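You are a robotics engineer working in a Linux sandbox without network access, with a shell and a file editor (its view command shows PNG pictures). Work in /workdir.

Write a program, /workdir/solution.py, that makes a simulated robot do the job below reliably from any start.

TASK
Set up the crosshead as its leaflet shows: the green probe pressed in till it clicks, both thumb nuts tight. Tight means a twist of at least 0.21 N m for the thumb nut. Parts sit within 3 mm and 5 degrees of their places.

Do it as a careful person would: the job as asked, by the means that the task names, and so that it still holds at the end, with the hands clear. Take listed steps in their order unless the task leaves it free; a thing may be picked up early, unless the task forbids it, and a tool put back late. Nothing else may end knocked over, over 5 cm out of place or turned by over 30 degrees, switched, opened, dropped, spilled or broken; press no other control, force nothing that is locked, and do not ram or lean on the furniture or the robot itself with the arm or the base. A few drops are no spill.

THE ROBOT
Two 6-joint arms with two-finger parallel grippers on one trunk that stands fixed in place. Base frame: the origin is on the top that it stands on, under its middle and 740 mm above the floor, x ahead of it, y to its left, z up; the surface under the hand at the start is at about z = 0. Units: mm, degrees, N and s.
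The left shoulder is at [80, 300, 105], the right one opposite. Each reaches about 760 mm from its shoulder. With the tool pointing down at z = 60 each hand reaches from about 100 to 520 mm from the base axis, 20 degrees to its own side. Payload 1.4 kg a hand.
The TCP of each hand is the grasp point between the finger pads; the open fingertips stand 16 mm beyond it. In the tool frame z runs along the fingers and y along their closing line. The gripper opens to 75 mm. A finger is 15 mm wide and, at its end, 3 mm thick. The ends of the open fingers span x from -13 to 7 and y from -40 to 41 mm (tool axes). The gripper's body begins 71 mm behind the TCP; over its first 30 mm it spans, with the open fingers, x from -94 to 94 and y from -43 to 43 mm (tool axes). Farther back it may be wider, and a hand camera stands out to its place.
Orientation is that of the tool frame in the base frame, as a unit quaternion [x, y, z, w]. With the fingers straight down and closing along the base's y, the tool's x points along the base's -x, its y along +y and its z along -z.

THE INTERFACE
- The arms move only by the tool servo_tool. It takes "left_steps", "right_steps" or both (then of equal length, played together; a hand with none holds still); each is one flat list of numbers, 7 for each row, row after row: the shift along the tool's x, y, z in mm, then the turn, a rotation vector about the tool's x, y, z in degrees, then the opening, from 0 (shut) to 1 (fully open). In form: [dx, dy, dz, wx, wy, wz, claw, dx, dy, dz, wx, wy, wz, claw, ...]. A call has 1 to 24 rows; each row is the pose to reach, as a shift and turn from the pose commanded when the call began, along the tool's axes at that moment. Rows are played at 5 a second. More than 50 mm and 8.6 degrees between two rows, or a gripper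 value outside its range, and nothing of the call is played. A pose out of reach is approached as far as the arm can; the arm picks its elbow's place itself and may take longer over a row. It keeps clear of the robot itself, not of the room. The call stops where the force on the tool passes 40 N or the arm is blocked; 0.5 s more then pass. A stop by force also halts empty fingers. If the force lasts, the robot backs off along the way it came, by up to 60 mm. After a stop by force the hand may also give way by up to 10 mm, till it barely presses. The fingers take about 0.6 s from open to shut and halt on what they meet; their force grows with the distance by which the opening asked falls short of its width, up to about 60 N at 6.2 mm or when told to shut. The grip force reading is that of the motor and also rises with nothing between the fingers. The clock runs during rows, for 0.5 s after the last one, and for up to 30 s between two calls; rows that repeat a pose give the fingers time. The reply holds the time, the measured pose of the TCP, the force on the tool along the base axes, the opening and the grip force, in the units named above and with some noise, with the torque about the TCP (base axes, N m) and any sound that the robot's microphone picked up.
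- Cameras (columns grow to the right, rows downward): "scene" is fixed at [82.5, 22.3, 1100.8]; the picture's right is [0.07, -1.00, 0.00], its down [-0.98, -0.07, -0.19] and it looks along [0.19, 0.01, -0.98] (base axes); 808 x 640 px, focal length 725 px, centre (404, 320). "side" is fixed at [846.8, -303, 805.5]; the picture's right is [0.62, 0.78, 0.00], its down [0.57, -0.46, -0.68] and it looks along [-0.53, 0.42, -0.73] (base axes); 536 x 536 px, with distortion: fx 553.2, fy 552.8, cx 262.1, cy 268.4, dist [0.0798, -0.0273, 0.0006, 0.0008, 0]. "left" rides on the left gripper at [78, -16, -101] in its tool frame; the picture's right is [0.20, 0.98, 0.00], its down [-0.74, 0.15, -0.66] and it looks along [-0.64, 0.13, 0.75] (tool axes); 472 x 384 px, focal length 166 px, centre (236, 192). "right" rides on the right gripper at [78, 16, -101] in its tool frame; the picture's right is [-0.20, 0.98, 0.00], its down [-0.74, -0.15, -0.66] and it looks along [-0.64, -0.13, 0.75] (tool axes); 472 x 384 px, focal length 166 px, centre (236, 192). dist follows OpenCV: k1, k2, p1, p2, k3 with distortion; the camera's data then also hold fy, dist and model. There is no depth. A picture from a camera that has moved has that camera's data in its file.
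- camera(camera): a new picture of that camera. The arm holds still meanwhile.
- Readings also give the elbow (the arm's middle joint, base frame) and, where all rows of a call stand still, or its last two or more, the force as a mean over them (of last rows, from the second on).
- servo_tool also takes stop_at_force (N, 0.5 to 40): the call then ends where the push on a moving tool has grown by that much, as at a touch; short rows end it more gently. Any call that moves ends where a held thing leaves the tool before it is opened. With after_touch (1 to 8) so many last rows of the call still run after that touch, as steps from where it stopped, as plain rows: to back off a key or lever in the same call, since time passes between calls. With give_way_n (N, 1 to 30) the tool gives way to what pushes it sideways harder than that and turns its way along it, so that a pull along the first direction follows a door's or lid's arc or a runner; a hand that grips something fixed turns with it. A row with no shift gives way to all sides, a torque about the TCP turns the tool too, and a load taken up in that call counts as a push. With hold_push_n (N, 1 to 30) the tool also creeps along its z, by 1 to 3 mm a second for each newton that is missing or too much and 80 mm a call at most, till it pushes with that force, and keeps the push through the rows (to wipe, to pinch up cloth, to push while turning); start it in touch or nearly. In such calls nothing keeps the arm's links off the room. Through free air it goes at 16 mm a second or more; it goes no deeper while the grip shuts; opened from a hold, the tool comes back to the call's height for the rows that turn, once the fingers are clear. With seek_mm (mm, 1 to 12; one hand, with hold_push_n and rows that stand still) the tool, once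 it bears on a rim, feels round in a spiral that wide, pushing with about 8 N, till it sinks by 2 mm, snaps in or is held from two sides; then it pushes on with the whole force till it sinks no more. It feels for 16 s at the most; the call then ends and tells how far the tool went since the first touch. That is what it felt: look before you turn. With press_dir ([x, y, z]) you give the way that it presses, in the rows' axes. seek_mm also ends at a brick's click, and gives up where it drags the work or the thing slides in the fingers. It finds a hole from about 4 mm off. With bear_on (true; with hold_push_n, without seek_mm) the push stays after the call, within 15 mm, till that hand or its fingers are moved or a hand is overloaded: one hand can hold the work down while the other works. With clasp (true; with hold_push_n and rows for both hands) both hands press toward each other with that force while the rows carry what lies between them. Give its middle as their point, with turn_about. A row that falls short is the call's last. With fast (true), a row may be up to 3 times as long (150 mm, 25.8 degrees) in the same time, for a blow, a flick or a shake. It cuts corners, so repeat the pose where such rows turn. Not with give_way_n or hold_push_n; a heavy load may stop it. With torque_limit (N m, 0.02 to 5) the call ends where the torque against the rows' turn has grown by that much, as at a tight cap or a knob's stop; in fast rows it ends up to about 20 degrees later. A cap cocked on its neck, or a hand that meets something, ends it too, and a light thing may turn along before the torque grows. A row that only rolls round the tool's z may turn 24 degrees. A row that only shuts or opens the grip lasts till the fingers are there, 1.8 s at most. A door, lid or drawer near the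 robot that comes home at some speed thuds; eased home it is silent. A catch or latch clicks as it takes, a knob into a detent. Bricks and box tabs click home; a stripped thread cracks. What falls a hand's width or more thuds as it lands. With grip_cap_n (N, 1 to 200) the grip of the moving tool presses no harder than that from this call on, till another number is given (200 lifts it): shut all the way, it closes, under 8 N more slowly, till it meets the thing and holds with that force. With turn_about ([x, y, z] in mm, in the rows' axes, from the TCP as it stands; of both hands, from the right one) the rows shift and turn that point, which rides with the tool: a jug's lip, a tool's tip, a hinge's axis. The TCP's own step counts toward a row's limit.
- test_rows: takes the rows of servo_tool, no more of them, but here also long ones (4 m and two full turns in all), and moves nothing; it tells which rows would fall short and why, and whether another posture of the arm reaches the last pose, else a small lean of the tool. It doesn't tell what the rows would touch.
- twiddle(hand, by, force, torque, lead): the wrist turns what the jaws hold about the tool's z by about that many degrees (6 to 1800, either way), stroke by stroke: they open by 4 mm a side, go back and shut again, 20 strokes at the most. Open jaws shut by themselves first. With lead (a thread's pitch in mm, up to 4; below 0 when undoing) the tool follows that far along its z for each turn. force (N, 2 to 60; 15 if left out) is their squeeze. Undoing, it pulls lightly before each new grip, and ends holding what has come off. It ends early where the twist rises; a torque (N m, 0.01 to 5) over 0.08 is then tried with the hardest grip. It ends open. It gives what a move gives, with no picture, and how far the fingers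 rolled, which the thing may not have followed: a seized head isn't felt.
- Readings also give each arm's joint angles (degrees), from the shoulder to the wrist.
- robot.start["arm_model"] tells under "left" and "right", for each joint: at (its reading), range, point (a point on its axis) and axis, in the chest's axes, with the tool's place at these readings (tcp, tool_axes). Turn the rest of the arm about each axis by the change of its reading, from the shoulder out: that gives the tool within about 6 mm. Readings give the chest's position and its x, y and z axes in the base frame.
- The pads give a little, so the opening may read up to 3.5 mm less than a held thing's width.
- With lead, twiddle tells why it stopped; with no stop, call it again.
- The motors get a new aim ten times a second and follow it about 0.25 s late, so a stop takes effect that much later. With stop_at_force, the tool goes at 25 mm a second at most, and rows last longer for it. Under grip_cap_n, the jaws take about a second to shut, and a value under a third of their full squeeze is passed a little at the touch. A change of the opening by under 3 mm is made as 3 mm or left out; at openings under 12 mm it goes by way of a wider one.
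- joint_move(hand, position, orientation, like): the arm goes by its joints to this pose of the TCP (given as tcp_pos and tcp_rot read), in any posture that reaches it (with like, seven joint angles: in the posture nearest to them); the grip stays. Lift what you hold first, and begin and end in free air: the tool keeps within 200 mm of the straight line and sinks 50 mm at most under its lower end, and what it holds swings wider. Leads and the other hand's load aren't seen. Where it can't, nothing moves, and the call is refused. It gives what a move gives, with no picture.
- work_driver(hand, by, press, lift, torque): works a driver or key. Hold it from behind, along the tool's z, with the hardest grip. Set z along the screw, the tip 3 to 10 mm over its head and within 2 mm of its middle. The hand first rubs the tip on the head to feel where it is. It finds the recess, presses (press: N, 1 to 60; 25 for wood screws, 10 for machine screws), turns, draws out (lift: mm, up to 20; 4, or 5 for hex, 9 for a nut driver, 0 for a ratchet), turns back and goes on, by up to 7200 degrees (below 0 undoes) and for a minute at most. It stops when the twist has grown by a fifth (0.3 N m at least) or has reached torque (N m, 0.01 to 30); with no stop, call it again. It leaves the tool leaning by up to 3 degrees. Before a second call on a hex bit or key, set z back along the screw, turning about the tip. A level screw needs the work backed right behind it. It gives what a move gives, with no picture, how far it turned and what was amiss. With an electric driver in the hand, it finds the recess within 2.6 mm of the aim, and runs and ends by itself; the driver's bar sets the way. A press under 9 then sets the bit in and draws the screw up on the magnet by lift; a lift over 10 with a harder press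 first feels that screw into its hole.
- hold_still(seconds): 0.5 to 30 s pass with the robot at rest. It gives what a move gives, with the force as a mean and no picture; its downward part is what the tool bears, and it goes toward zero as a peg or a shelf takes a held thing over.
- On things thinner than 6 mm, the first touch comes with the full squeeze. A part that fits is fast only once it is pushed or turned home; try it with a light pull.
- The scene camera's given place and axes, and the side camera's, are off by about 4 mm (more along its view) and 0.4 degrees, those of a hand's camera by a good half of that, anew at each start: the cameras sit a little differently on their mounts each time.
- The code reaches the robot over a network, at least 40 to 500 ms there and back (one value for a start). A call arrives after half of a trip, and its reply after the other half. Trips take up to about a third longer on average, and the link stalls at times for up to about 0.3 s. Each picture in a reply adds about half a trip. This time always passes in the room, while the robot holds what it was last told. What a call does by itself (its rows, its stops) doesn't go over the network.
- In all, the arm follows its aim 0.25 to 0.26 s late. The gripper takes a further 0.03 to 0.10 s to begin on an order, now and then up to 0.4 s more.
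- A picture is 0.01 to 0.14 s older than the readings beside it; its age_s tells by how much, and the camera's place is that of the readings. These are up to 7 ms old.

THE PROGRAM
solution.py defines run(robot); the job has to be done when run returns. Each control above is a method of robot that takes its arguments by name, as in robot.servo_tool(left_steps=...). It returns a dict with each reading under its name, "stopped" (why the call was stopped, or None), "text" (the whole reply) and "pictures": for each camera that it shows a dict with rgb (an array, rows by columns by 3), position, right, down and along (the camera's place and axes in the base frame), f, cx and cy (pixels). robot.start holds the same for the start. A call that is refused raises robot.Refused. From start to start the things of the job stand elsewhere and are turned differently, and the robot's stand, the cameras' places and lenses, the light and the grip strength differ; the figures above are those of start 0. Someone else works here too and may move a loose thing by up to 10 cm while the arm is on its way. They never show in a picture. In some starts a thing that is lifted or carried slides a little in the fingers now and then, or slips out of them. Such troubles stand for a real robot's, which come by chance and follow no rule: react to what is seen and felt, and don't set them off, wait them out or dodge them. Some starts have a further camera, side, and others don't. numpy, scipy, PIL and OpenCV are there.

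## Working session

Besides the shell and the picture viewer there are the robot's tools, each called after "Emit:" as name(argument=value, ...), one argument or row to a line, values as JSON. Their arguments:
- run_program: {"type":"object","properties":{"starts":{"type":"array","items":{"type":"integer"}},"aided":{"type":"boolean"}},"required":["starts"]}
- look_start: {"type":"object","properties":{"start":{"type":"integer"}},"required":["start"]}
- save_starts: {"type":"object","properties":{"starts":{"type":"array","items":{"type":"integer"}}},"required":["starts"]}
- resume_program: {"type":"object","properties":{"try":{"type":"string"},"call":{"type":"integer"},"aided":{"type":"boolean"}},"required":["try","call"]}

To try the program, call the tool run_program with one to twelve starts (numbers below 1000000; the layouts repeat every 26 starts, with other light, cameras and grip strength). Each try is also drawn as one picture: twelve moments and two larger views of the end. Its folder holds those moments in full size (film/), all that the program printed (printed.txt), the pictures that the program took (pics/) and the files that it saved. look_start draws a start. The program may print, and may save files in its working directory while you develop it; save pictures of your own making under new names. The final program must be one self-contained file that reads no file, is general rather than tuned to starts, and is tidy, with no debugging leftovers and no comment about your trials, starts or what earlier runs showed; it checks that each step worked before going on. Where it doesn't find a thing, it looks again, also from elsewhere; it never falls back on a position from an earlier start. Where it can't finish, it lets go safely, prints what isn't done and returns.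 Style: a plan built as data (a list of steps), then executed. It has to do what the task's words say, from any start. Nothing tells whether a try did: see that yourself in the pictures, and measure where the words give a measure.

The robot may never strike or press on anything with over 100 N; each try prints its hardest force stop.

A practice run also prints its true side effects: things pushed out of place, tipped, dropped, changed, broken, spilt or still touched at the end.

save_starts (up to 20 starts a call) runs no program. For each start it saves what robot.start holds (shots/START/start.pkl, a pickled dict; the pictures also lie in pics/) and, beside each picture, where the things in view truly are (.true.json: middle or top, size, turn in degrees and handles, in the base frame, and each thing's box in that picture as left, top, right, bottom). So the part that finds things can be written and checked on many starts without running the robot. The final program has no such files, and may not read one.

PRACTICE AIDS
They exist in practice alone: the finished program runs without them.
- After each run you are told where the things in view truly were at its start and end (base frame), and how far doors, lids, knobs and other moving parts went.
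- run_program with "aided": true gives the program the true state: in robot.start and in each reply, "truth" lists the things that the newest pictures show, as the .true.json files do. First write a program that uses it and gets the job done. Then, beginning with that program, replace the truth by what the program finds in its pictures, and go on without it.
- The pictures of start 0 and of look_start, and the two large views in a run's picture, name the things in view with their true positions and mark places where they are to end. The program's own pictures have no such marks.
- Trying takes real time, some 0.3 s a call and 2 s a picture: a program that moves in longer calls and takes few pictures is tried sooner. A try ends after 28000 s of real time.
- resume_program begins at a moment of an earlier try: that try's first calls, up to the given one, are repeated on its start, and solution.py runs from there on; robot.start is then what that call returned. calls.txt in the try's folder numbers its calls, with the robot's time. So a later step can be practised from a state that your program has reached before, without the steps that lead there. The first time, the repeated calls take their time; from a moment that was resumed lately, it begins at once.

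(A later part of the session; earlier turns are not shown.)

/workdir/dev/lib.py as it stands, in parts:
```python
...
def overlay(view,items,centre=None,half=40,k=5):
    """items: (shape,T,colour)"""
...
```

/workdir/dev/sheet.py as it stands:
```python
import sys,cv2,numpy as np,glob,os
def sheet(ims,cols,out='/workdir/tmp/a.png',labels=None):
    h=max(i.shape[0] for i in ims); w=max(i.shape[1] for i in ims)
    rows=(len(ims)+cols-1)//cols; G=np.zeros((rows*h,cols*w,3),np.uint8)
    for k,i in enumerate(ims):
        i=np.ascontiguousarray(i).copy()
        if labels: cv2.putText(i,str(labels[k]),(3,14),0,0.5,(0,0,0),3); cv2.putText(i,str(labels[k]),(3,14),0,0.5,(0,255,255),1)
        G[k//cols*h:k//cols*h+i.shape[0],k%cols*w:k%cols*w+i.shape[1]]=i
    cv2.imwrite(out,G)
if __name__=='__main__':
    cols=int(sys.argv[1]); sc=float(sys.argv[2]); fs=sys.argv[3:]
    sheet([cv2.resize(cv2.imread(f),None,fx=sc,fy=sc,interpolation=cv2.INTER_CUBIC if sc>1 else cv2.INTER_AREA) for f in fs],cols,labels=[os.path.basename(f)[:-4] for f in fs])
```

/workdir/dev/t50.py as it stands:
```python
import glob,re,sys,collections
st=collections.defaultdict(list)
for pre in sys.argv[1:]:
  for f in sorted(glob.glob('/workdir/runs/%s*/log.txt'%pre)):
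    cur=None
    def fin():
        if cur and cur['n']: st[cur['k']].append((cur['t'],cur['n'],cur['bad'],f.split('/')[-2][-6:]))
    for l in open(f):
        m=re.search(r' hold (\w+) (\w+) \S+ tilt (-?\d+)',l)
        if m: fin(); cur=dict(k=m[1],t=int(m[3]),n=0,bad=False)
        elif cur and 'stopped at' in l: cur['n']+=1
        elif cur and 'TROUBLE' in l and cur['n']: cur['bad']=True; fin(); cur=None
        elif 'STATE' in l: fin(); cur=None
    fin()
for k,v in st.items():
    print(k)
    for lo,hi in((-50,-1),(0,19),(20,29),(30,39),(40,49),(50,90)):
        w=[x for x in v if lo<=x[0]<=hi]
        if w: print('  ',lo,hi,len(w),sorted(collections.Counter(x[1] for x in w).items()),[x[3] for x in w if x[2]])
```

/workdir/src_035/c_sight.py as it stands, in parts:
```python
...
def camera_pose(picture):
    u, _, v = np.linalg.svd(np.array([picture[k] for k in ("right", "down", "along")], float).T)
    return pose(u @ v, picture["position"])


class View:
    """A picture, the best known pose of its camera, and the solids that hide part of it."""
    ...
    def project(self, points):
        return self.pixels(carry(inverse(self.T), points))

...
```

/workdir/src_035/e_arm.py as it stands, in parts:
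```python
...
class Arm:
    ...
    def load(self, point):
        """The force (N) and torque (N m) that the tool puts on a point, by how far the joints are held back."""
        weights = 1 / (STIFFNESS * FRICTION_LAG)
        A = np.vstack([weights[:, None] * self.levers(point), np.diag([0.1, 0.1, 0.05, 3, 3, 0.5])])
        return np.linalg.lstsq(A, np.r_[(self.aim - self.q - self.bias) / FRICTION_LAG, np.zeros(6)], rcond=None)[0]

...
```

```bash
cd /workdir; sed -n 331,640p src/i_job.py
```

```text
            self.things.remove(self.seated.pop(seat))
            raise Trouble(f"the {seat.kind} is not in its seat")
        return height if agreement >= 0.5 else expected

    # ------------------------------------------------------------ choosing holds

    def best_hold(self, things, seat, fine):
        """The best way to take one of some like parts and, if a seat is given, to bring it there."""
        kind, step, options = things[0].kind, 5.0 if fine else 10.0, []
        flat_out = not seat and any(lying(t.T) for t in things)
        width, (holds, awkward) = GRIPS[kind][0], grips(kind, fine, bool(seat), flat_out)
        banks = BANKS if fine and not seat and kind != "probe" else (0,)
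        for arm in self.arms:
            puts = [Site(arm, stances(Thing(kind, SHAPES[kind], raised(seat.frame(self.block.T), seat.rest)), step), holds,
                         width + 8, seat.rise - seat.rest, self.others(*things * (len(things) == 1)))] if seat else []
            for thing in things:
                take = Site(arm, stances(thing, step, banks), holds, width + 16, lift_height(thing), self.others(thing))
                options.append((arm, thing, [take, *puts]))
        for _ in range(60):
            totals = np.array([awkward + sum(site.costs.min(1) for site in sites) for _, _, sites in options])
            best, grip = np.unravel_index(totals.argmin(), totals.shape)
            if np.isinf(totals[best, grip]):
                break
            arm, thing, sites = options[best]
            stands = [site.stance(grip) for site in sites]
            if all(stand is not None for stand in stands):
                return Hold(totals[best, grip], arm, thing, holds[grip], *stands)
        return None

    def choose(self, things, seat=None):
        hold = self.best_hold(things, seat, fine=False)
        return hold if hold and hold.cost < EASY else self.best_hold(things, seat, fine=True)

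    def free_places(self, thing):
        """Bare places on the table; the roomy ones near the block come first."""
        places = lattice(range(130, 560, 30), range(-540, 541, 30), [0])
        view, bare = self.table
        ring = places[:, None] + circles(0, 0, thing.shape.radius, thing.shape.radius + 20)
        places = places[sample(bare, view.project(ring)).min(1) > 0.6]
        room = np.min([t.shape.distance(carry(inverse(t.T), places + 5 * UP)) for t in self.others(thing)], 0)
        room -= thing.shape.radius
        order = np.argsort(norm(places - self.block.place, axis=1) - 3 * np.minimum(room, 80))
        return places[order[room[order] > 25]]

    # ------------------------------------------------------------ taking and placing

    def take(self, hold):
        arm, thing = hold.arm, hold.thing
        width, rise = GRIPS[thing.kind][0], lift_height(thing)
        dbg("hold", thing.kind, arm.side, hold.cost, "tilt", round(np.degrees(np.arctan2(hold.grip[0, 2], -hold.grip[2, 2]))), carry(hold.grip, TIP * UP), *[round(bearing(s[:, 1]) - 90) for s in (hold.take, hold.put) if s is not None], "bank", hold.take[2, 1])
        stance = inverse(thing.T) @ hold.take
        self.close_in(arm, thing, lambda: holding(thing.T @ stance, hold.grip), width + 16, rise)
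        T = holding(thing.T @ stance, hold.grip)
        arm.settle(raised(T, rise - 6), tolerance=1.5)
        arm.line(raised(T, 4), 6)
        arm.settle(T, tolerance=1)
        dbg("at grasp", untwist(inverse(T) @ arm.pose), arm.force)
        arm.set_opening(0, grip_cap_n=200)
        dbg("shut", arm.width, arm.reply[arm.side + "_finger_force"], untwist(inverse(T) @ arm.pose), arm.force)
        if not width - 4.5 < arm.width < width + 1.5:
            raise Trouble(f"the fingers missed the {thing.kind}")
        grip = inverse(arm.pose) @ thing.T @ stance
        arm.held, arm.grip = thing, shifted(grip, (0, -carry(grip, GRIPS[thing.kind][1] * UP)[1], 0))
        arm.line(raised(arm.pose, rise), 8)
        self.check_grip(arm, arm.look())

    def let_go(self, arm, kind, rise):
        arm.held = None
        arm.set_opening(GRIPS[kind][0] + 8)
        arm.withdraw(rise)

    def set_down(self, arm, seat=None):
        """Stands the held part on a free place, if a seat is given on one from where it goes there with ease."""
        thing, rise = arm.held, lift_height(arm.held)
        places = thing.place[None] if thing.kind == "probe" else self.free_places(thing)
        places = places[norm(places - arm.chain.base, axis=1) < 690][:60]
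        banked, sides = lattice(BANKS[:3], BANKS, [0]), [LYING, LYING @ flat(0, 0, 180)]
        choices = [([STANDING], 0 * banked[:1]), ([STANDING], banked)]
        if thing.kind == "heater":
            choices[1:] = (sides, 0 * banked[:1]), (sides, banked)
        for rests, leans in choices:
            rests = (pose(about(2, np.arange(0, 360, 20.0)))[:, None] @ rests).reshape(-1, 1, 4, 4)
            ways = rests @ pose(Rotation.from_rotvec(leans, degrees=True).as_matrix())
            stands = pose(p=places[:, None, None]) @ ways
            costs = rate(arm, stands @ inverse(arm.grip), GRIPS[thing.kind][0] + 8, rise, self.others(thing))
            costs += norm(leans, axis=1) / 2
            if np.isfinite(costs.min()):
                break
        options, rated = stands[costs < costs.min() + 4], []
        for T in (T for T in options[::len(options) // 30 + 1] if arm.reaches(T @ inverse(arm.grip))):
            thing.T = at_rest(T)
            onward = seat and self.best_hold([thing], seat, fine=False)
            rated.append((onward.cost if onward else 99 * bool(seat), len(rated), T))
            if rated[-1][0] < 9:
                break
        if not rated:
            raise Trouble(f"no place to set the {thing.kind} down")
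        T = min(rated)[2]
        dbg("set down", T[:3, 3], bearing(T[:, 0]), [r[0] for r in rated])
        self.travel(arm, raised(T, rise) @ inverse(arm.grip))
        self.check_grip(arm, arm.look())
        arm.settle(raised(T, rise - 8) @ inverse(arm.grip), arm.grip[:3, 3])
        arm.line(raised(T, 4) @ inverse(arm.grip), 6)
        arm.line(raised(T, -3) @ inverse(arm.grip), 2, free=False)
        arm.bear(carry(arm.pose, TIP * UP) * (1, 1, 0), 1.5)
        thing.T = at_rest(shifted(T, (arm.foot - T[:3, 3]) * (1, 1, 0)))
        self.let_go(arm, thing.kind, rise)

    def rake(self, thing):
        """Draws a part that no hand can take toward an arm, with the shut fingertips behind it."""
        others, radius, options = self.others(thing), thing.shape.radius, []
        tilts, rolls = np.arange(35, 68, 2.5)[:, None, None], np.array([-90.0, -75, -60, 60, 75, 90])
        for arm, slant in itertools.product(self.arms, (0, 15, -15, 30, -30)):
            heading = bearing(thing.place - arm.chain.base) + slant
            pull = -about(2, heading)[:, 0]
            R = (tool_turn(tilts, heading + np.arange(-30, 31, 5.0)[:, None]) @ about(2, rolls)).reshape(-1, 3, 3)
            track = thing.place * (1, 1, 0) + np.linspace(0, RAKE_LENGTH, 3)[:, None] * pull
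            tools = pose(R, (track - (radius + 5) * pull + 8 * UP)[:, None] - R @ (TIP * UP))
            costs, apart = rate(arm, tools, 0, 22, others), 3 - np.einsum("aij,bij->ab", R, R)
            before, after = costs[[0, 2], None] + np.where(apart < 0.1, 60 * apart, np.inf)
            totals = before.min(1) + costs[1] + after.min(1)
            middle = totals.argmin()
            way = tools[range(3), (before[middle].argmin(), middle, after[middle].argmin())]
            if clearance(np.c_[track + (radius + 1) * UP, [radius] * 3], others) > 0:
                options.append((totals[middle] + abs(slant) / 10, arm, inverse(thing.T) @ way))
        cost, arm, way = min(options, key=lambda o: o[0], default=(np.inf,) * 3)
        if np.isinf(cost):
            self.doubts.append(thing)
            raise Trouble(f"the {thing.kind} is out of reach")
        dbg("rake", arm.side, cost, *(thing.T @ way)[:, :3, 2], (thing.T @ way)[0, :3, 1], [o[0] for o in options])
        rise = max(thing.shape.height + 8, 22)
        self.close_in(arm, thing, lambda: thing.T @ way[0], 20, rise)
        arm.set_opening(0, grip_cap_n=10)
        arm.settle(raised(thing.T @ way[0], rise - 6), tolerance=1.5)
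        for T in thing.T @ way:
            arm.line(T, 3, free=False)
            dbg("raking", untwist(inverse(T) @ arm.pose), arm.load(arm.pose[:3, 3]))
        arm.withdraw(rise + 5)
        self.find_parts(thing.kind)

    def reach_for(self, seat):
        """The hold by which a part goes to its seat. A part that has none is first brought to a better place."""
        for moves in range(7):
            things = self.loose(seat.kind)
            if not things:
                self.doubts = []
                raise Trouble(f"no {seat.kind} is in sight")
            direct = self.choose(things, seat)
            if direct and (direct.cost < 1.5 * EASY or seat.kind == "probe" or moves > 3):
                return direct
            relay = self.choose(things)
            if direct and (not relay or direct.cost < relay.cost + 12):
                return direct
            if relay:
                self.take(relay)
                self.set_down(relay.arm, seat)
            else:
                self.rake(things[0])
        raise Trouble(f"no way to bring the {seat.kind} to its seat")

    def fit(self, seat):
        """Takes a part, sets it in its seat and sees that it sits there."""
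        hold = self.reach_for(seat)
        arm, thing = hold.arm, hold.thing
        self.take(hold)
        try:
            Insertion(self, seat, hold).run()
        except Trouble:
            if arm.held or norm(arm.foot - seat.frame(self.block.T)[:3, 3]) > seat.rise + 15:
                raise
        thing.T, self.seated[seat] = raised(seat.frame(self.block.T), seat.rest), thing
        self.let_go(arm, seat.kind, seat.rise - seat.rest + 5)
        if (height := self.confirm(arm, seat, seat.rest)) > seat.rest + 3.5:
            self.seated.pop(seat).T = raised(seat.frame(self.block.T), height)
            raise Trouble(f"the {seat.kind} stands too high")
        thing.fixed, self.turned[seat] = True, 0

    def pushing(self, seat):
        """The arm, and its tool's pose in the seat's frame, that push a part's top straight down with shut fingertips."""
        frame, options = seat.frame(self.block.T), []
        top = carry(frame, SHAPES[seat.kind].height * UP)
        for arm in self.arms:
            R = tool_turn(np.arange(-5, 36, 5.0)[:, None], bearing(top - arm.chain.base))
            R = (R @ about(2, np.arange(-115, 116, 5.0))).reshape(-1, 3, 3)
            lowest_point = TIP * UP - (5, 2.5, 0) * np.tanh(R[:, 2] / 0.2)
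            tools = pose(R, top - np.einsum("nij,nj->ni", R, lowest_point))
            costs = rate(arm, tools, 0, 30, self.others(self.seated[seat])) + 12 * norm(R[:, :2, 2], axis=1)
            costs += np.maximum(12 - arm.chain.slack(arm.posture(tools)), 0)
            costs += np.nan_to_num(np.maximum(10 - arm.chain.self_gap(arm.posture(raised(tools, -60))), 0) / 2, nan=20)
            options.append((costs.min(), arm, inverse(frame) @ tools[costs.argmin()]))
        cost, arm, tool = min(options, key=lambda o: o[0])
        if np.isinf(cost):
            raise Trouble(f"no hand gets at the {seat.kind}'s top")
        dbg("pushing", arm.side, cost, arm.posture(frame @ tool), (frame @ tool)[:3, 2])
        return arm, tool

    def press(self, seat):
        """Presses a part home, harder and harder till it clicks."""
        if not any(arm.sounds & CLICKS for arm in self.arms):
            arm, tool = self.pushing(seat)
            self.clear_way(arm)
            self.travel(arm, raised(seat.frame(self.block.T) @ tool, seat.rest + 20), 30)
            frame = raised(seat.frame(self.see_block(arm)[1]), seat.rest)
            arm.set_opening(0, grip_cap_n=30)
            arm.settle(raised(frame @ tool, 4))
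            arm.line(raised(frame @ tool, -3), 2, free=False)
            top = carry(frame, SHAPES[seat.kind].height * UP)
            for force in (*range(6, 32, 4), *range(33, 52, 3)):
                if arm.sounds & CLICKS or arm.bear(top, force):
                    break
                dbg("pressed", force, carry(arm.pose, TIP * UP) - top, arm.load(top), arm.force)
            if not arm.guessing:
                arm.bear(top, 1)
            arm.withdraw(35)
            arm.set_opening(30)
            if not arm.sounds & CLICKS and self.confirm(arm, seat, 0) > 2:
                raise Trouble(f"the {seat.kind} does not click")
        self.seated[seat].T = seat.frame(self.block.T)

    # ------------------------------------------------------------ turning the nuts

    def strokes(self, seat):
        """The arm, the tilt and the headings, clockwise, of the longest stroke that turns a nut."""
        place, tilts, found = seat.frame(self.block.T)[:3, 3] - NUT_GRIP * UP, np.arange(-10, 46, 5.0), []
        for arm in self.arms:
            headings = bearing(place - arm.chain.base) + np.arange(110, -111, -5.0)
            costs = rate(arm, grasp("nut", place, tilts[:, None], headings), 46, 4, self.others(self.seated[seat]))
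            for tilt, row in zip(tilts, costs):
                for able, run in itertools.groupby(zip(row < 12, headings), key=lambda pair: pair[0]):
                    run = [heading for _, heading in run]
                    found += [(min(5 * len(run), 165) - 2 * abs(tilt), arm, tilt, run)] * int(able and len(run) > 6)
        if not found:
            raise Trouble("no way to turn the nut")
        _, arm, tilt, run = max(found, key=lambda f: f[0])
        spare = max(len(run) - 33, 0) // 2
        return arm, tilt, run[spare], run[-1 - spare]

    def straddle(self, seat):
        """Sets open fingers round a nut."""
        arm, tilt, first, last = self.strokes(seat)
        dbg("strokes", arm.side, tilt, first, last)
        self.clear_way(arm)
        middle = (first + last) / 2
        above = raised(grasp("nut", seat.frame(self.block.T)[:3, 3], tilt + np.arange(0, 25, 5.0), middle), 23)
        self.travel(arm, above[np.argmax(arm.chain.slack(arm.posture(above)) > 3)], 46)
        place = seat.frame(self.see_block(arm)[1])[:3, 3] - NUT_GRIP * UP
        arm.line(grasp("nut", place, tilt, middle), 6)
        return Wrench(arm, place, tilt, first, last)

    def run_down(self, seat):
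        """Screws a nut down till it almost touches, so that the plate stays level."""
        wrench, needed = self.straddle(seat), (seat.rest - 0.5) / PITCH * 360
        while (left := needed - self.turned[seat]) > 10 and wrench.regrip(20):
            self.turned[seat] += max(wrench.turn(left, 14), 10)
            self.drag.setdefault(seat, []).append(wrench.twist)
            dbg("stroke", self.turned[seat], wrench.arm.width, wrench.twist, wrench.arm.reply[wrench.arm.side + "_wrist_torque"][2])
        self.seated[seat].T = seat.frame(self.block.T)
        wrench.leave()
        if (height := self.confirm(wrench.arm, seat, 0)) > 4:
            self.turned[seat] = (seat.rest - height) / PITCH * 360
            raise Trouble("the nut has not run down")

    def tighten(self, seat):
        """Turns a nut on till it holds the full twist without giving way."""
        wrench, drag = self.straddle(seat), np.clip(np.median(self.drag[seat]), 0.05, 0.2)
        for _ in range(20):
            if wrench.tighten(drag):
                return wrench.leave()
        raise Trouble("the nut does not come tight")

    # ------------------------------------------------------------ running the plan

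    def free_hands(self, seat=None):
        """Sets down what a hand still holds, and draws the open hands up from the work."""
        for arm in self.arms:
            if arm.pose[2, 3] > 270 and not arm.held:
                continue
            arm.failures.append(arm.pose)
            if arm.held and arm.width > GRIPS[arm.held.kind][0] - 6:
                arm.withdraw(45)
                self.set_down(arm, seat)
            else:
                arm.held = None
                arm.set_opening(arm.width + 14)
                arm.withdraw(40)

    def perform(self, step):
        """Does a step; after trouble it frees the hands, looks again and tries anew. Returns what stood in the way."""
        seat, trouble = next((a for a in step.arguments if isinstance(a, Seat)), None), None
        for _ in range(10):
            try:
                if trouble and self.block:
                    self.free_hands(seat)
                    if seat and seat not in self.seated:
                        self.find_parts(seat.kind)
                if seat and seat not in self.seated and step.action is not Job.fit:
                    self.fit(seat)
                step.action(self, *step.arguments)
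                return None
            except (Trouble, self.robot.Refused, ValueError) as error:
                dbg("TROUBLE", error, *[__import__("traceback").format_exc()] * isinstance(error, ValueError))
                trouble = str(error)
        return trouble

    def withdraw(self):
        """Leaves the table with empty hands, as far as that can be done safely."""
        for action in (self.free_hands, self.clear_way):
            with contextlib.suppress(Trouble, self.robot.Refused, ValueError):
                action()
```

```bash
cd /workdir; cp -r src src_037; python dev/t50.py 035 037 | tail -40; grep -n -E "TROUBLE|STOPPED|hold nut" runs/037_start109/log.txt | cut -c1-170 | head -20
```

```text
   -50 -1 2 [(1, 2)] []
   0 19 21 [(1, 21)] []
ring
   0 19 23 [(1, 23)] []
carrier
   -50 -1 3 [(1, 3)] []
   0 19 17 [(1, 16), (2, 1)] []
   20 29 1 [(1, 1)] []
   30 39 1 [(1, 1)] []
   40 49 1 [(1, 1)] []
die
   -50 -1 1 [(1, 1)] []
   0 19 21 [(1, 21)] []
   30 39 1 [(2, 1)] []
heater
   -50 -1 4 [(1, 4)] []
   0 19 39 [(1, 36), (2, 3)] []
   30 39 24 [(1, 24)] []
   40 49 24 [(1, 17), (2, 4), (3, 2), (12, 1)] ['tart13']
   50 90 2 [(1, 2)] []
probe
   20 29 23 [(1, 22), (4, 1)] []
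plate
   -50 -1 1 [(1, 1)] []
   0 19 8 [(1, 4), (2, 4)] []
   20 29 10 [(1, 9), (3, 1)] []
   30 39 1 [(1, 1)] []
   40 49 4 [(2, 1), (3, 2), (12, 1)] ['tart18']
collar
   -50 -1 2 [(1, 2)] []
   0 19 17 [(1, 16), (2, 1)] []
   20 29 17 [(1, 17)] []
   30 39 4 [(1, 2), (2, 2)] []
   40 49 5 [(1, 4), (3, 1)] []
nut
   -50 -1 1 [(5, 1)] []
   0 19 19 [(2, 15), (3, 3), (13, 1)] ['art113']
   20 29 16 [(2, 11), (3, 3), (5, 1), (6, 1)] []
   30 39 3 [(3, 2), (5, 1)] []
   40 49 4 [(3, 1), (6, 1), (7, 1), (13, 1)] ['art109', 'art113']
499:424 t675 hold nut left 10.47 tilt 45 [3.89 0.   9.39] -150 -15 bank 0.00
576:501 t775 TROUBLE the left hand was held back
579:505 t782 STOPPED stopped in row 4 (left hand): the held thing left the tool; the commanded pose is now the measured one
580:505 t782 TROUBLE the nut slipped out of the fingers
592:517 t810 hold nut left 10.88 tilt -10 [-1.28  0.    6.8 ] -100 -135 bank 0.00
610:537 t844 TROUBLE the left hand was held back
627:561 t895 hold nut left 2.96 tilt 15 [-0.32  0.    6.92] -60 -15 bank 0.00
643:581 t929 TROUBLE the left hand was held back
660:603 t976 hold nut left 3.76 tilt 15 [-0.32  0.    6.92] 0 15 bank 0.00
678:623 t1008 TROUBLE the left hand was held back
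694:647 t1056 hold nut left 3.79 tilt 15 [-0.32  0.    6.92] -60 -45 bank 0.00
710:667 t1090 TROUBLE the left hand was held back
725:688 t1135 hold nut left 5.40 tilt 20 [0.19 0.   7.38] -10 45 bank -0.00
741:709 t1170 TROUBLE the left hand was held back
755:730 t1216 hold nut left 6.23 tilt 40 [3.08 0.   9.04] -40 25 bank -0.00
771:750 t1249 TROUBLE the left hand was held back
785:771 t1296 hold nut left 5.78 tilt 40 [3.08 0.   9.04] -10 -55 bank 0.00
803:792 t1330 TROUBLE the left hand was held back
817:814 t1379 hold nut left 6.27 tilt 20 [0.19 0.   7.38] -60 -75 bank 0.00
833:835 t1414 TROUBLE the left hand was held back
```

```bash
cd /workdir; sed -n 499,582p runs/037_start109/log.txt | grep -v -E "locate|swept|^[0-9]+ t[0-9]+ grip" | cut -c1-130 | head -60
```

```text
424 t675 hold nut left 10.47 tilt 45 [3.89 0.   9.39] -150 -15 bank 0.00
426 t681 sighted nut [ 160.84 -218.35   -2.32] [ 162.58 -215.9    -0.03] 0.93
428 t684 sighted nut [ 160.41 -219.29   -1.  ] [ 162.58 -217.77   -0.03] 0.82
432 t690 at grasp [-0.35  0.32  0.54  0.1   0.12  0.15] [-0.5  0.5 -0.9]
433 t691 shut 28.50 51.80 [ 1.53 -0.58  1.34  0.03  0.08 -0.1 ] [ 1.43 -2.15  0.14]
435 t693 TRUTH thumb nut [ 147. -222.   26.] 0
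435 t693 #155 grip nut agree 0.58 n 56
435 t693 #156 slid nut agree 0.51 n 41
438 t701 TRUTH thumb nut [350. 241. 165.] 1
438 t701 #159 grip nut agree 0.77 n 68
440 t703 TRUTH thumb nut [351. 241. 159.] 1
442 t706 above -1.63 4.20 [-1.32  4.36  3.04]
443 t707 peck [0.29 4.69 1.21] [ 0.74  0.21 -2.58 -0.13 -0.2  -0.02]
444 t709 sank [-0.46  4.52  0.41] [ 0.18  1.12 -4.96 -0.22  0.01 -0.16]
445 t710 sank [-0.33  4.41  0.5 ] [-0.09 -0.19 -5.03  0.04 -0.02  0.04]
446 t710 TRUTH thumb nut [354. 246. 157.] 1
446 t710 stopped at [ 0.4   5.26 11.39] [1.48 0.2 ]
446 t710 #162 grip nut agree 0.76 n 64
446 t710 slid [0.88 5.08 1.37]
451 t716 above -1.48 -0.20 [-2.1  -0.78  1.79]
452 t718 peck [-2.3  -0.2  -0.12] [ 1.37  1.31 -3.66 -0.39 -0.37 -0.22]
453 t720 sank [-3.41  0.76 -0.94] [-0.33 -1.56 -5.29  0.24 -0.15  0.2 ]
454 t721 sank [-3.28  1.   -0.94] [-0.13 -0.16 -4.99  0.02 -0.02  0.02]
455 t721 TRUTH thumb nut [348. 242. 154.] 0
455 t721 stopped at [-3.35 -0.73  9.18] [0.33 0.09]
455 t721 #164 grip nut agree 0.76 n 57
455 t721 slid [-3.47 -0.86 -0.9 ]
458 t725 above -0.33 -0.09 [-0.22 -0.17  2.31]
459 t726 peck [ 2.86 -0.26  2.16] [-0.53 -0.64 -3.5  -0.01 -0.61  0.14]
460 t728 sank [1.9  0.09 1.27] [ 0.65 -0.92 -4.1   0.2   0.28  0.09]
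461 t729 sank [ 1.98 -0.11  1.36] [ 0.1   0.28 -4.94 -0.04  0.03 -0.04]
462 t729 TRUTH thumb nut [353. 242. 157.] 1
462 t729 stopped at [ 2.38  0.81 11.23] [ 1.42 -0.03]
462 t729 #166 grip nut agree 0.78 n 60
462 t729 slid [2.65 0.71 1.22]
465 t733 above 0.38 0.03 [ 0.13 -0.38  2.06]
466 t735 peck [3.34 0.7  1.81] [-0.78  0.17 -3.   -0.12 -0.59 -0.01]
467 t736 sank [2.4  0.93 1.17] [ 0.15 -2.09 -4.69  0.41  0.07  0.27]
468 t736 stopped at [ 2.25  0.71 11.5 ] [1.81 0.25]
468 t736 #168 grip nut agree 0.75 n 70
468 t736 slid [2.4  0.78 1.48]
471 t740 above -3.61 -0.25 [-4.2  -0.26  3.14]
472 t742 peck [-2.04 -1.39  0.23] [-1.18 -1.03 -3.24  0.11 -0.79  0.23]
473 t743 sank [-2.77 -0.88 -0.78] [ 0.65 -1.05 -3.76  0.24  0.35  0.1 ]
474 t744 sank [-2.72 -0.66 -0.68] [-0.03 -0.31 -5.02  0.04 -0.01  0.05]
475 t744 stopped at [-2.88 -0.9   9.12] [ 1.42 -0.35]
475 t744 #170 grip nut agree 0.78 n 57
475 t744 slid [-2.93 -0.79 -0.98]
481 t752 above -1.42 1.75 [-2.28 -0.17  0.64]
482 t753 peck [-2.17 -0.06  0.38] [ 0.26  0.57 -4.02 -0.18 -0.69  0.04]
483 t755 sank [-2.93 -0.19 -0.65] [ 0.09 -0.08 -4.6   0.04  0.06 -0.01]
484 t756 sank [-3.01  0.04 -0.55] [-0.14  0.1  -5.33 -0.05 -0.09 -0.01]
485 t756 stopped at [-2.96 -0.97  9.1 ] [ 0.33 -0.88]
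485 t756 #172 grip nut agree 0.82 n 68
485 t756 slid [-3.04 -0.95 -1.12]
491 t764 above -0.33 -0.52 [-2.13 -1.36  0.32]
492 t765 peck [-2.04 -1.23  0.04] [ 1.3  -0.61 -3.12  0.08 -0.31  0.04]
493 t767 sank [-2.72 -0.78 -0.87] [ 0.13 -0.75 -4.46  0.13  0.11  0.1 ]
494 t768 sank [-2.74 -0.72 -0.89] [-0.14 -0.91 -4.99  0.16 -0.03  0.15]
495 t768 stopped at [-3.21 -0.93  8.99] [-0.54 -0.67]
```

```bash
cd /workdir; grep -H "TROUBLE the .* slipped" runs/03[0-9]_*/log.txt runs/02[5-9]_*/log.txt 2>/dev/null | sed 's/runs\///; s/\/log.txt//' | cut -c1-110; ls runs | tail -5; ls dev; cat dev/build.py; cat dev/lib.py | head -60
```

```text
032_start6:97 t150 TROUBLE the ring slipped out of the fingers
032_start6:149 t232 TROUBLE the carrier slipped out of the fingers
034_start15:113 t187 TROUBLE the ring slipped out of the fingers
034_start15:183 t295 TROUBLE the die slipped out of the fingers
035_start14:141 t255 TROUBLE the die slipped out of the fingers
037_start106:45 t90 TROUBLE the sleeve slipped out of the fingers
037_start106:114 t186 TROUBLE the ring slipped out of the fingers
037_start109:505 t782 TROUBLE the nut slipped out of the fingers
037_start112:72 t123 TROUBLE the guider slipped out of the fingers
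037_start116:162 t247 TROUBLE the die slipped out of the fingers
037_start125:331 t506 TROUBLE the plate slipped out of the fingers
037_start118
037_start119
037_start123
037_start125
037_start126
__pycache__
build.py
cal2.py
cal3.py
cal4.py
calstudy.py
e1.py
e2.py
e3.py
e4.py
e5.py
ed.py
fake.py
fit2.py
fit3.py
fitparts.py
hooks.py
lg.sh
lib.py
p.sh
sheet.py
t1.py
t10.py
t11.py
t12.py
t13.py
t14.py
t15.py
t16.py
t17.py
t18.py
t19.py
t2.py
t20.py
t21.py
t22.py
t23.py
t24.py
t25.py
t26.py
t27.py
t28.py
t29.py
t3.py
t30.py
t31.py
t32.py
t33.py
t34.py
t35.py
t36.py
t37.py
t38.py
t39.py
t4.py
t40.py
t41.py
t42.py
t43.py
t44.py
t45.py
t46.py
t5.py
t50.py
t6.py
t7.py
t8.py
t9.py
tr.sh
tw.py
x0.py
x1.py
x2.py
zoom.py
"""build.py [final | extra.py]"""
import glob,sys,re
src='\n\n\n'.join(open(f).read().strip('\n') for f in sorted(glob.glob('/workdir/src/*.py')))+'\n'
a=sys.argv[1] if len(sys.argv)>1 else ''
if a=='final': src=re.sub(r'(?m)^ *dbg(_fit)?\(.*\n','',src)
else: src="import os; os.environ['OMP_NUM_THREADS']=os.environ['OPENBLAS_NUM_THREADS']='1'\n"+src+'\n\n'+open('/workdir/dev/hooks.py').read()+(open(a).read() if a else '')
open('/workdir/solution.py','w').write(src); compile(src,'s','exec'); print(len(src.splitlines()),'lines')
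import glob as _g, sys as _s
_s.path.insert(0,'/workdir/dev')
for _f in sorted(_g.glob('/workdir/src/*.py')): exec(compile(open(_f).read(),_f,'exec'))
def dbg(*a): pass
def dbg_fit(*a): pass
import pickle, json, os, glob, time
from sheet import sheet
from x1 import truth, start, loadlog, loadpics
np.set_printoptions(precision=2,suppress=True,linewidth=200)
def overlay(view,items,centre=None,half=40,k=5):
    """items: (shape,T,colour)"""
    c=view.project(carry(items[0][1],UP*items[0][0].height/2)) if centre is None else centre
    M=np.array([[k,0,k*(half-c[0])],[0,k,k*(half-c[1])]],float)
    im=cv2.warpAffine((255*(np.clip(view.rgb,0,255)/255)**.75).astype(np.uint8)[:,:,::-1].copy(),M,(int(2*half*k),int(2*half*k)),flags=cv2.INTER_CUBIC)
    for sh,T,col in items:
        o=Outline(view,sh,T,[(a,b) for a,b,_ in items if b is not T])
        if len(o.points):
            for p in o.at(T)[0]@M[:,:2].T+M[:,2]: cv2.circle(im,tuple(np.round(p*4).astype(int)),5,col,-1,cv2.LINE_AA,2)
    return im
def loadstate(run,k,s=None):
    import re
    s=int(re.search(r'start(\d+)',run).group(1)) if s is None else s
    import types
    class R: pass
    try: R.start=start(s)
    except Exception: R.start=None
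    R.Refused=Exception
    R.test_rows=staticmethod(lambda **k:{'text':''})
    d=dict(SHAPES,BLOCK=BLOCK,RACK=RACK,POST=POST,LEAFLET=LEAFLET,ARM_BASE=ARM_BASE,robot=R,reply=R.start,table=None)
    G=globals()
    class U(pickle.Unpickler):
        def persistent_load(s,k): return d[k]
        def find_class(s,m,n): return G[n] if n in G and n in('Job','Arm','Thing','Chain','Sighting','Seat','Shape','Hold','Step') else super().find_class(m,n)
    return U(open(f'/workdir/runs/{run}/state_{k}.pkl','rb')).load()[0]
def picture_of(run,f,_c={}):
    if run not in _c:
        _c[run]=[(fn,json.load(open(fn))) for fn in sorted(glob.glob(run+'/pics/*[t].json')) if 'true' not in fn]
    c=[(fn,P) for fn,P in _c[run] if norm(np.array(P['position'])-f['given'])<1e-3]
    if not c: return None
    fn,P=c[0]; P=dict(P,rgb=cv2.imread(fn[:-4]+'png')[:,:,::-1].copy())
    return View(P,f['cam'],[(Jaws(f['width']),f['tool'])])
```

```bash
cd /workdir; cat dev/hooks.py; ls runs/037_start112/pics | grep -E "scene|side" | head -20; sed -n 1,200p runs/037_start112/log.txt | grep -E "TROUBLE|found|hold " | cut -c1-220 | head -12
```

```text
import time as _t, pickle as _pk, traceback as _tb
np.set_printoptions(precision=2,suppress=True,linewidth=220)
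_LOG=open('log.txt','w',buffering=1); _N=[0,0,0.]; _T0=_t.time(); _FITS=[]
def _f(a):
    if isinstance(a,(float,np.floating)): return '%.2f'%a
    if isinstance(a,list): return '['+' '.join(_f(x) for x in a)+']'
    return str(a)
def dbg(*a): _LOG.write('%d t%.0f '%(_N[0],_N[2])+' '.join(_f(x) for x in a)+'\n')
def dbg_fit(tag,view,shape,fit,others):
    _N[1]+=1; dbg('#%d'%_N[1],tag,'agree %.2f n %d'%(fit.agreement,fit.count))
    c=view.project(carry(fit.T,shape.middle+(UP*0 if shape is not BLOCK else UP*0))); d=norm(view.T[:3,3]-carry(fit.T,shape.middle)); half=float(np.clip(1.3*shape.reach*view.focal[0]/d,28,130)); k=160/half
    M=np.array([[k,0,k*(half-c[0])],[0,k,k*(half-c[1])]],float)
    im=cv2.warpAffine((255*(np.clip(view.rgb,0,255)/255)**.8).astype(np.uint8)[:,:,::-1].copy(),M,(320,320),flags=cv2.INTER_CUBIC)
    o=Outline(view,shape,fit.T,others)
    if len(o.points):
        for p in o.at(fit.T)[0]@M[:,:2].T+M[:,2]: cv2.circle(im,tuple(np.round(p*4).astype(int)),4,(0,0,255),-1,cv2.LINE_AA,2)
    cv2.putText(im,'%s %.2f'%(tag,fit.agreement),(3,314),0,.5,(0,255,255),1); cv2.imwrite('f%03d.jpg'%_N[1],im,[cv2.IMWRITE_JPEG_QUALITY,92])
    _FITS.append(dict(truth=_TR.get('now'),given=view.given,i=_N[1],call=_N[0],tag=tag,cam=view.T.copy(),T=fit.T.copy(),tool=view.hiders[0][1] if view.hiders else None,width=2*view.hiders[0][0].half if view.hiders else None,agree=fit.agreement))
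_TR={}
_KEYS={'stopped','text','pictures','truth'}
class _Robot:
    def __init__(s,r): s._r=r; s.start=r.start; s.Refused=r.Refused
    def __getattr__(s,n):
        f=getattr(s._r,n)
        def g(**k):
            r=f(**k); _N[0]+=1; _N[2]=r.get('clock',_N[2])
            if r.get('stopped'): dbg('STOPPED',r['stopped'])
            for key in r:
                if key not in _KEYS and key not in s.start and not any(w in key for w in ('mean force','joints allow','taken','stopped in','stops so far')) and n!='test_rows': dbg('KEY',n,key,str(r[key])[:200])
            if 'truth' in r and r.get('pictures'):
                _TR['now']=r['truth']
                for t in r['truth']:
                    old=[o for o in _TR.setdefault(t['name'],[]) if norm(np.subtract(o[:3],t['centre']))<2.5 and abs(o[3]-t['tilt'])<3]
                    if not old:
                        _TR[t['name']].append([*t['centre'],t['tilt']])
                        if _N[0]>3: dbg('TRUTH',t['name'],np.array(t['centre']),t['tilt'])
            return r
        return g
import sys as _sys, types as _ty
def _named(robot): return dict(SHAPES,BLOCK=BLOCK,RACK=RACK,POST=POST,LEAFLET=LEAFLET,ARM_BASE=ARM_BASE,robot=robot)
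def _mod(): m=_ty.ModuleType(__name__); m.__dict__.update(globals()); _sys.modules[__name__]=m
def _dump(job,name):
    _mod(); ids={id(v):k for k,v in _named(job.robot).items()}
    ids.update({id(a.reply):'reply' for a in job.arms})
    if job.table: ids[id(job.table)]='table'
    class P(_pk.Pickler):
        def persistent_id(s,o): return ids.get(id(o))
    P(open('state_%s.pkl'%name,'wb')).dump((job,_N[0])); dbg('STATE',name,'call',_N[0])
def _load(robot,path):
    _mod(); d=_named(robot); d['reply']=robot.start; d['table']=None
    class U(_pk.Unpickler):
        def persistent_load(s,k): return d[k]
    job,_N[0]=U(open(path,'rb')).load(); return job
_perform=Job.perform
def _perf(job,step):
    _dump(job,[i for i,x in enumerate(PLAN) if x is step][0]); return _perform(job,step)
Job.perform=_perf
_run=run
def run(robot):
    try: globals().get('devrun',_run)(_Robot(robot))
    except Exception: dbg(_tb.format_exc()); print(_tb.format_exc()[-400:])
    finally: _pk.dump(_FITS,open('fits.pkl','wb')); dbg('END real %.0f'%(_t.time()-_T0))
_vinit=View.__init__
def _vi(s,p,*a): _vinit(s,p,*a); s.given=np.array(p['position'])
View.__init__=_vi
_cal=Arm.calibrate
def _c(arm,*a): _cal(arm,*a); arm.sightings[-1].lag=arm.aim-arm.q; arm.sightings[-1].held=arm.held and arm.held.kind
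Arm.calibrate=_c
000_scene.json
000_scene.png
000_side.json
000_side.png
004_scene.json
004_scene.png
005_scene.json
005_scene.png
097_scene.json
097_scene.png
101_scene.json
101_scene.png
102_side.json
102_side.png
106_scene.json
106_scene.png
151_scene.json
151_scene.png
154_scene.json
154_scene.png
4 t11 found 15 of 15 ('heater', 1.14, [241.0, 70.0]) ('heater', 1.14, [284.0, 110.0]) ('heater', 1.12, [526.0, 198.0]) ('heater', 1.12, [392.0, 114.0]) ('carrier', 1.11, [422.0, 383.0]) ('sleeve', 1.08, [243.0, 562.0]) (
32 t72 hold sleeve left 5.57 tilt 10 [-0.69  0.   32.96] 50 -90 bank 0.00
58 t103 hold guider left 4.52 tilt 5 [-0.92  0.   12.48] 50 -90 bank 0.00
72 t123 TROUBLE the guider slipped out of the fingers
78 t134 found 14 of 14 ('heater', 1.14, [241.0, 70.0]) ('heater', 1.14, [284.0, 110.0]) ('heater', 1.12, [392.0, 114.0]) ('heater', 1.12, [526.0, 198.0]) ('carrier', 1.11, [422.0, 383.0]) ('die', 1.04, [503.0, 436.0]) ('
81 t143 found 14 of 14 ('heater', 1.14, [241.0, 70.0]) ('heater', 1.14, [284.0, 110.0]) ('heater', 1.12, [392.0, 114.0]) ('heater', 1.12, [526.0, 198.0]) ('carrier', 1.12, [422.0, 383.0]) ('die', 1.04, [503.0, 436.0]) ('
82 t143 found 14 of 14 ('heater', 1.14, [241.0, 70.0]) ('heater', 1.14, [284.0, 110.0]) ('heater', 1.12, [392.0, 114.0]) ('heater', 1.12, [526.0, 198.0]) ('carrier', 1.12, [422.0, 383.0]) ('die', 1.04, [503.0, 436.0]) ('
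85 t158 found 14 of 14 ('heater', 1.14, [241.0, 70.0]) ('heater', 1.14, [284.0, 110.0]) ('heater', 1.12, [392.0, 114.0]) ('heater', 1.12, [526.0, 198.0]) ('carrier', 1.12, [422.0, 383.0]) ('die', 1.04, [503.0, 436.0]) ('
88 t169 found 14 of 14 ('heater', 1.14, [241.0, 70.0]) ('heater', 1.14, [284.0, 110.0]) ('heater', 1.12, [392.0, 114.0]) ('heater', 1.12, [526.0, 198.0]) ('carrier', 1.12, [422.0, 383.0]) ('die', 1.04, [503.0, 436.0]) ('
90 t173 found 14 of 14 ('heater', 1.14, [241.0, 70.0]) ('heater', 1.14, [284.0, 110.0]) ('heater', 1.12, [392.0, 114.0]) ('heater', 1.12, [526.0, 198.0]) ('carrier', 1.12, [422.0, 383.0]) ('die', 1.04, [503.0, 436.0]) ('
92 t177 found 14 of 14 ('heater', 1.14, [241.0, 70.0]) ('heater', 1.14, [284.0, 110.0]) ('heater', 1.12, [392.0, 114.0]) ('heater', 1.12, [526.0, 198.0]) ('carrier', 1.12, [422.0, 383.0]) ('die', 1.04, [503.0, 436.0]) ('
94 t182 found 14 of 14 ('heater', 1.14, [241.0, 70.0]) ('heater', 1.14, [284.0, 110.0]) ('heater', 1.12, [392.0, 114.0]) ('heater', 1.12, [526.0, 198.0]) ('carrier', 1.12, [422.0, 383.0]) ('die', 1.04, [503.0, 436.0]) ('
```

```bash
cd /workdir; cat > /tmp/v.py <<'E'
import sys; sys.path.insert(0,'/workdir/dev')
from lib import *
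def pic(fn):
    P=json.load(open(fn+'.json')); P['rgb']=cv2.imread(fn+'.png')[:,:,::-1].copy(); return P
ims=[]
for n in ('005_scene','097_scene','102_side'):
    P=pic('/workdir/runs/037_start112/pics/'+n); v=View(P,camera_pose(P))
    ims.append(overlay(v,[],centre=v.project(np.array([262,334,15.])),half=40,k=5))
cv2.imwrite('/workdir/tmp/a.png',np.hstack(ims))
E
python /tmp/v.py; sed -n '/^72 /,/^78 /p' runs/037_start112/log.txt | cut -c1-400 | head; cat dev/t45.py
```

```text
72 t123 STOPPED stopped in row 6 (left hand): the held thing left the tool; the commanded pose is now the measured one
72 t123 TROUBLE the guider slipped out of the fingers
75 t126 anchored False [ -9.11 -18.59 114.09  77.18  91.99   4.11] [ -8.96 -18.73 113.97  77.34  92.13   4.09]
76 t130 swept left [-73.65 -36.2   88.52  81.15  91.02   0.57] [-1.44  0.59 -0.89  0.17 -1.28 -0.81] [ 0.19 -5.38  0.1 ] False
77 t134 swept right [-74.61 -35.02  87.66  81.1   90.5    1.36] [-0.64  0.11  0.12  0.07 -0.63 -1.08] [0.67 0.64 1.67] False
78 t134 TRUTH brass guider [262. 334.  15.] 90
"""gather on the start pictures"""
from lib import *
from calstudy import NAME
from x1 import blockT
from t19 import alltruth, covered
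import sys
for s in map(int,sys.argv[1:]):
    S=start(s)
    class R: start=S
    job=Job(R); B=blockT(s%26); job.block=Thing('block',BLOCK,B,True); leaf=pickle.load(open(f'/workdir/tmp/leaf{s%26}.pkl','rb'))
    while not (isinstance(leaf,np.ndarray) and leaf.shape==(4,4)): leaf=leaf[-1] if isinstance(leaf,tuple) else leaf[0]
    job.things+=[job.block,Thing('leaflet',LEAFLET,leaf,True),Thing('rack',RACK,B@flat(145,-218),True)]
    t0=time.time(); views=[(*job.overview(S['pictures'][c],True),w) for c,w in (('scene',1),('side',.8))]
    found=[]; list(job.gather(views,[],found,list(job.things)))
    tr=[t for t in truth(s) if t['name'] in NAME]; cov=covered(S)
    ch=[t for t in job.things if not t.fixed]; msg=[]
    def match(t,x): return NAME.get(t['name'])==x.kind and norm((np.array(t['centre'])-carry(x.T,x.shape.middle))[:2])<14
    for x in ch:
        ok=any(match(t,x) for t in alltruth(s))
        if not ok: msg.append('FALSE %s%s %.2f %s'%(x.kind,'L'*int(lying(x.T)),x.trust,x.place[:2].round()))
        elif x.trust<SURE: msg.append('weak %s %.2f'%(x.kind,x.trust))
    for t in tr:
        c=np.array(t['centre'],float)
        if not any(match(t,x) for x in ch):
            vis=''.join(str(int(v.inside(v.project(c),14) and (to_segment(cov[:,:3],c,v.T[:3,3])-cov[:,3]).min()>15 and not v.hidden(c[None],job.solids(*ch)+[(LEAFLET,leaf)],8)[0])) for v,_,_ in views)
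            if '1' in vis: msg.append('miss %s %s %s %.2f'%(NAME[t['name']],c[:2],vis,max([x.trust for x in found if match(t,x)],default=0)))
    print(s,'%.0fs'%(time.time()-t0),'; '.join(msg),flush=True)
```

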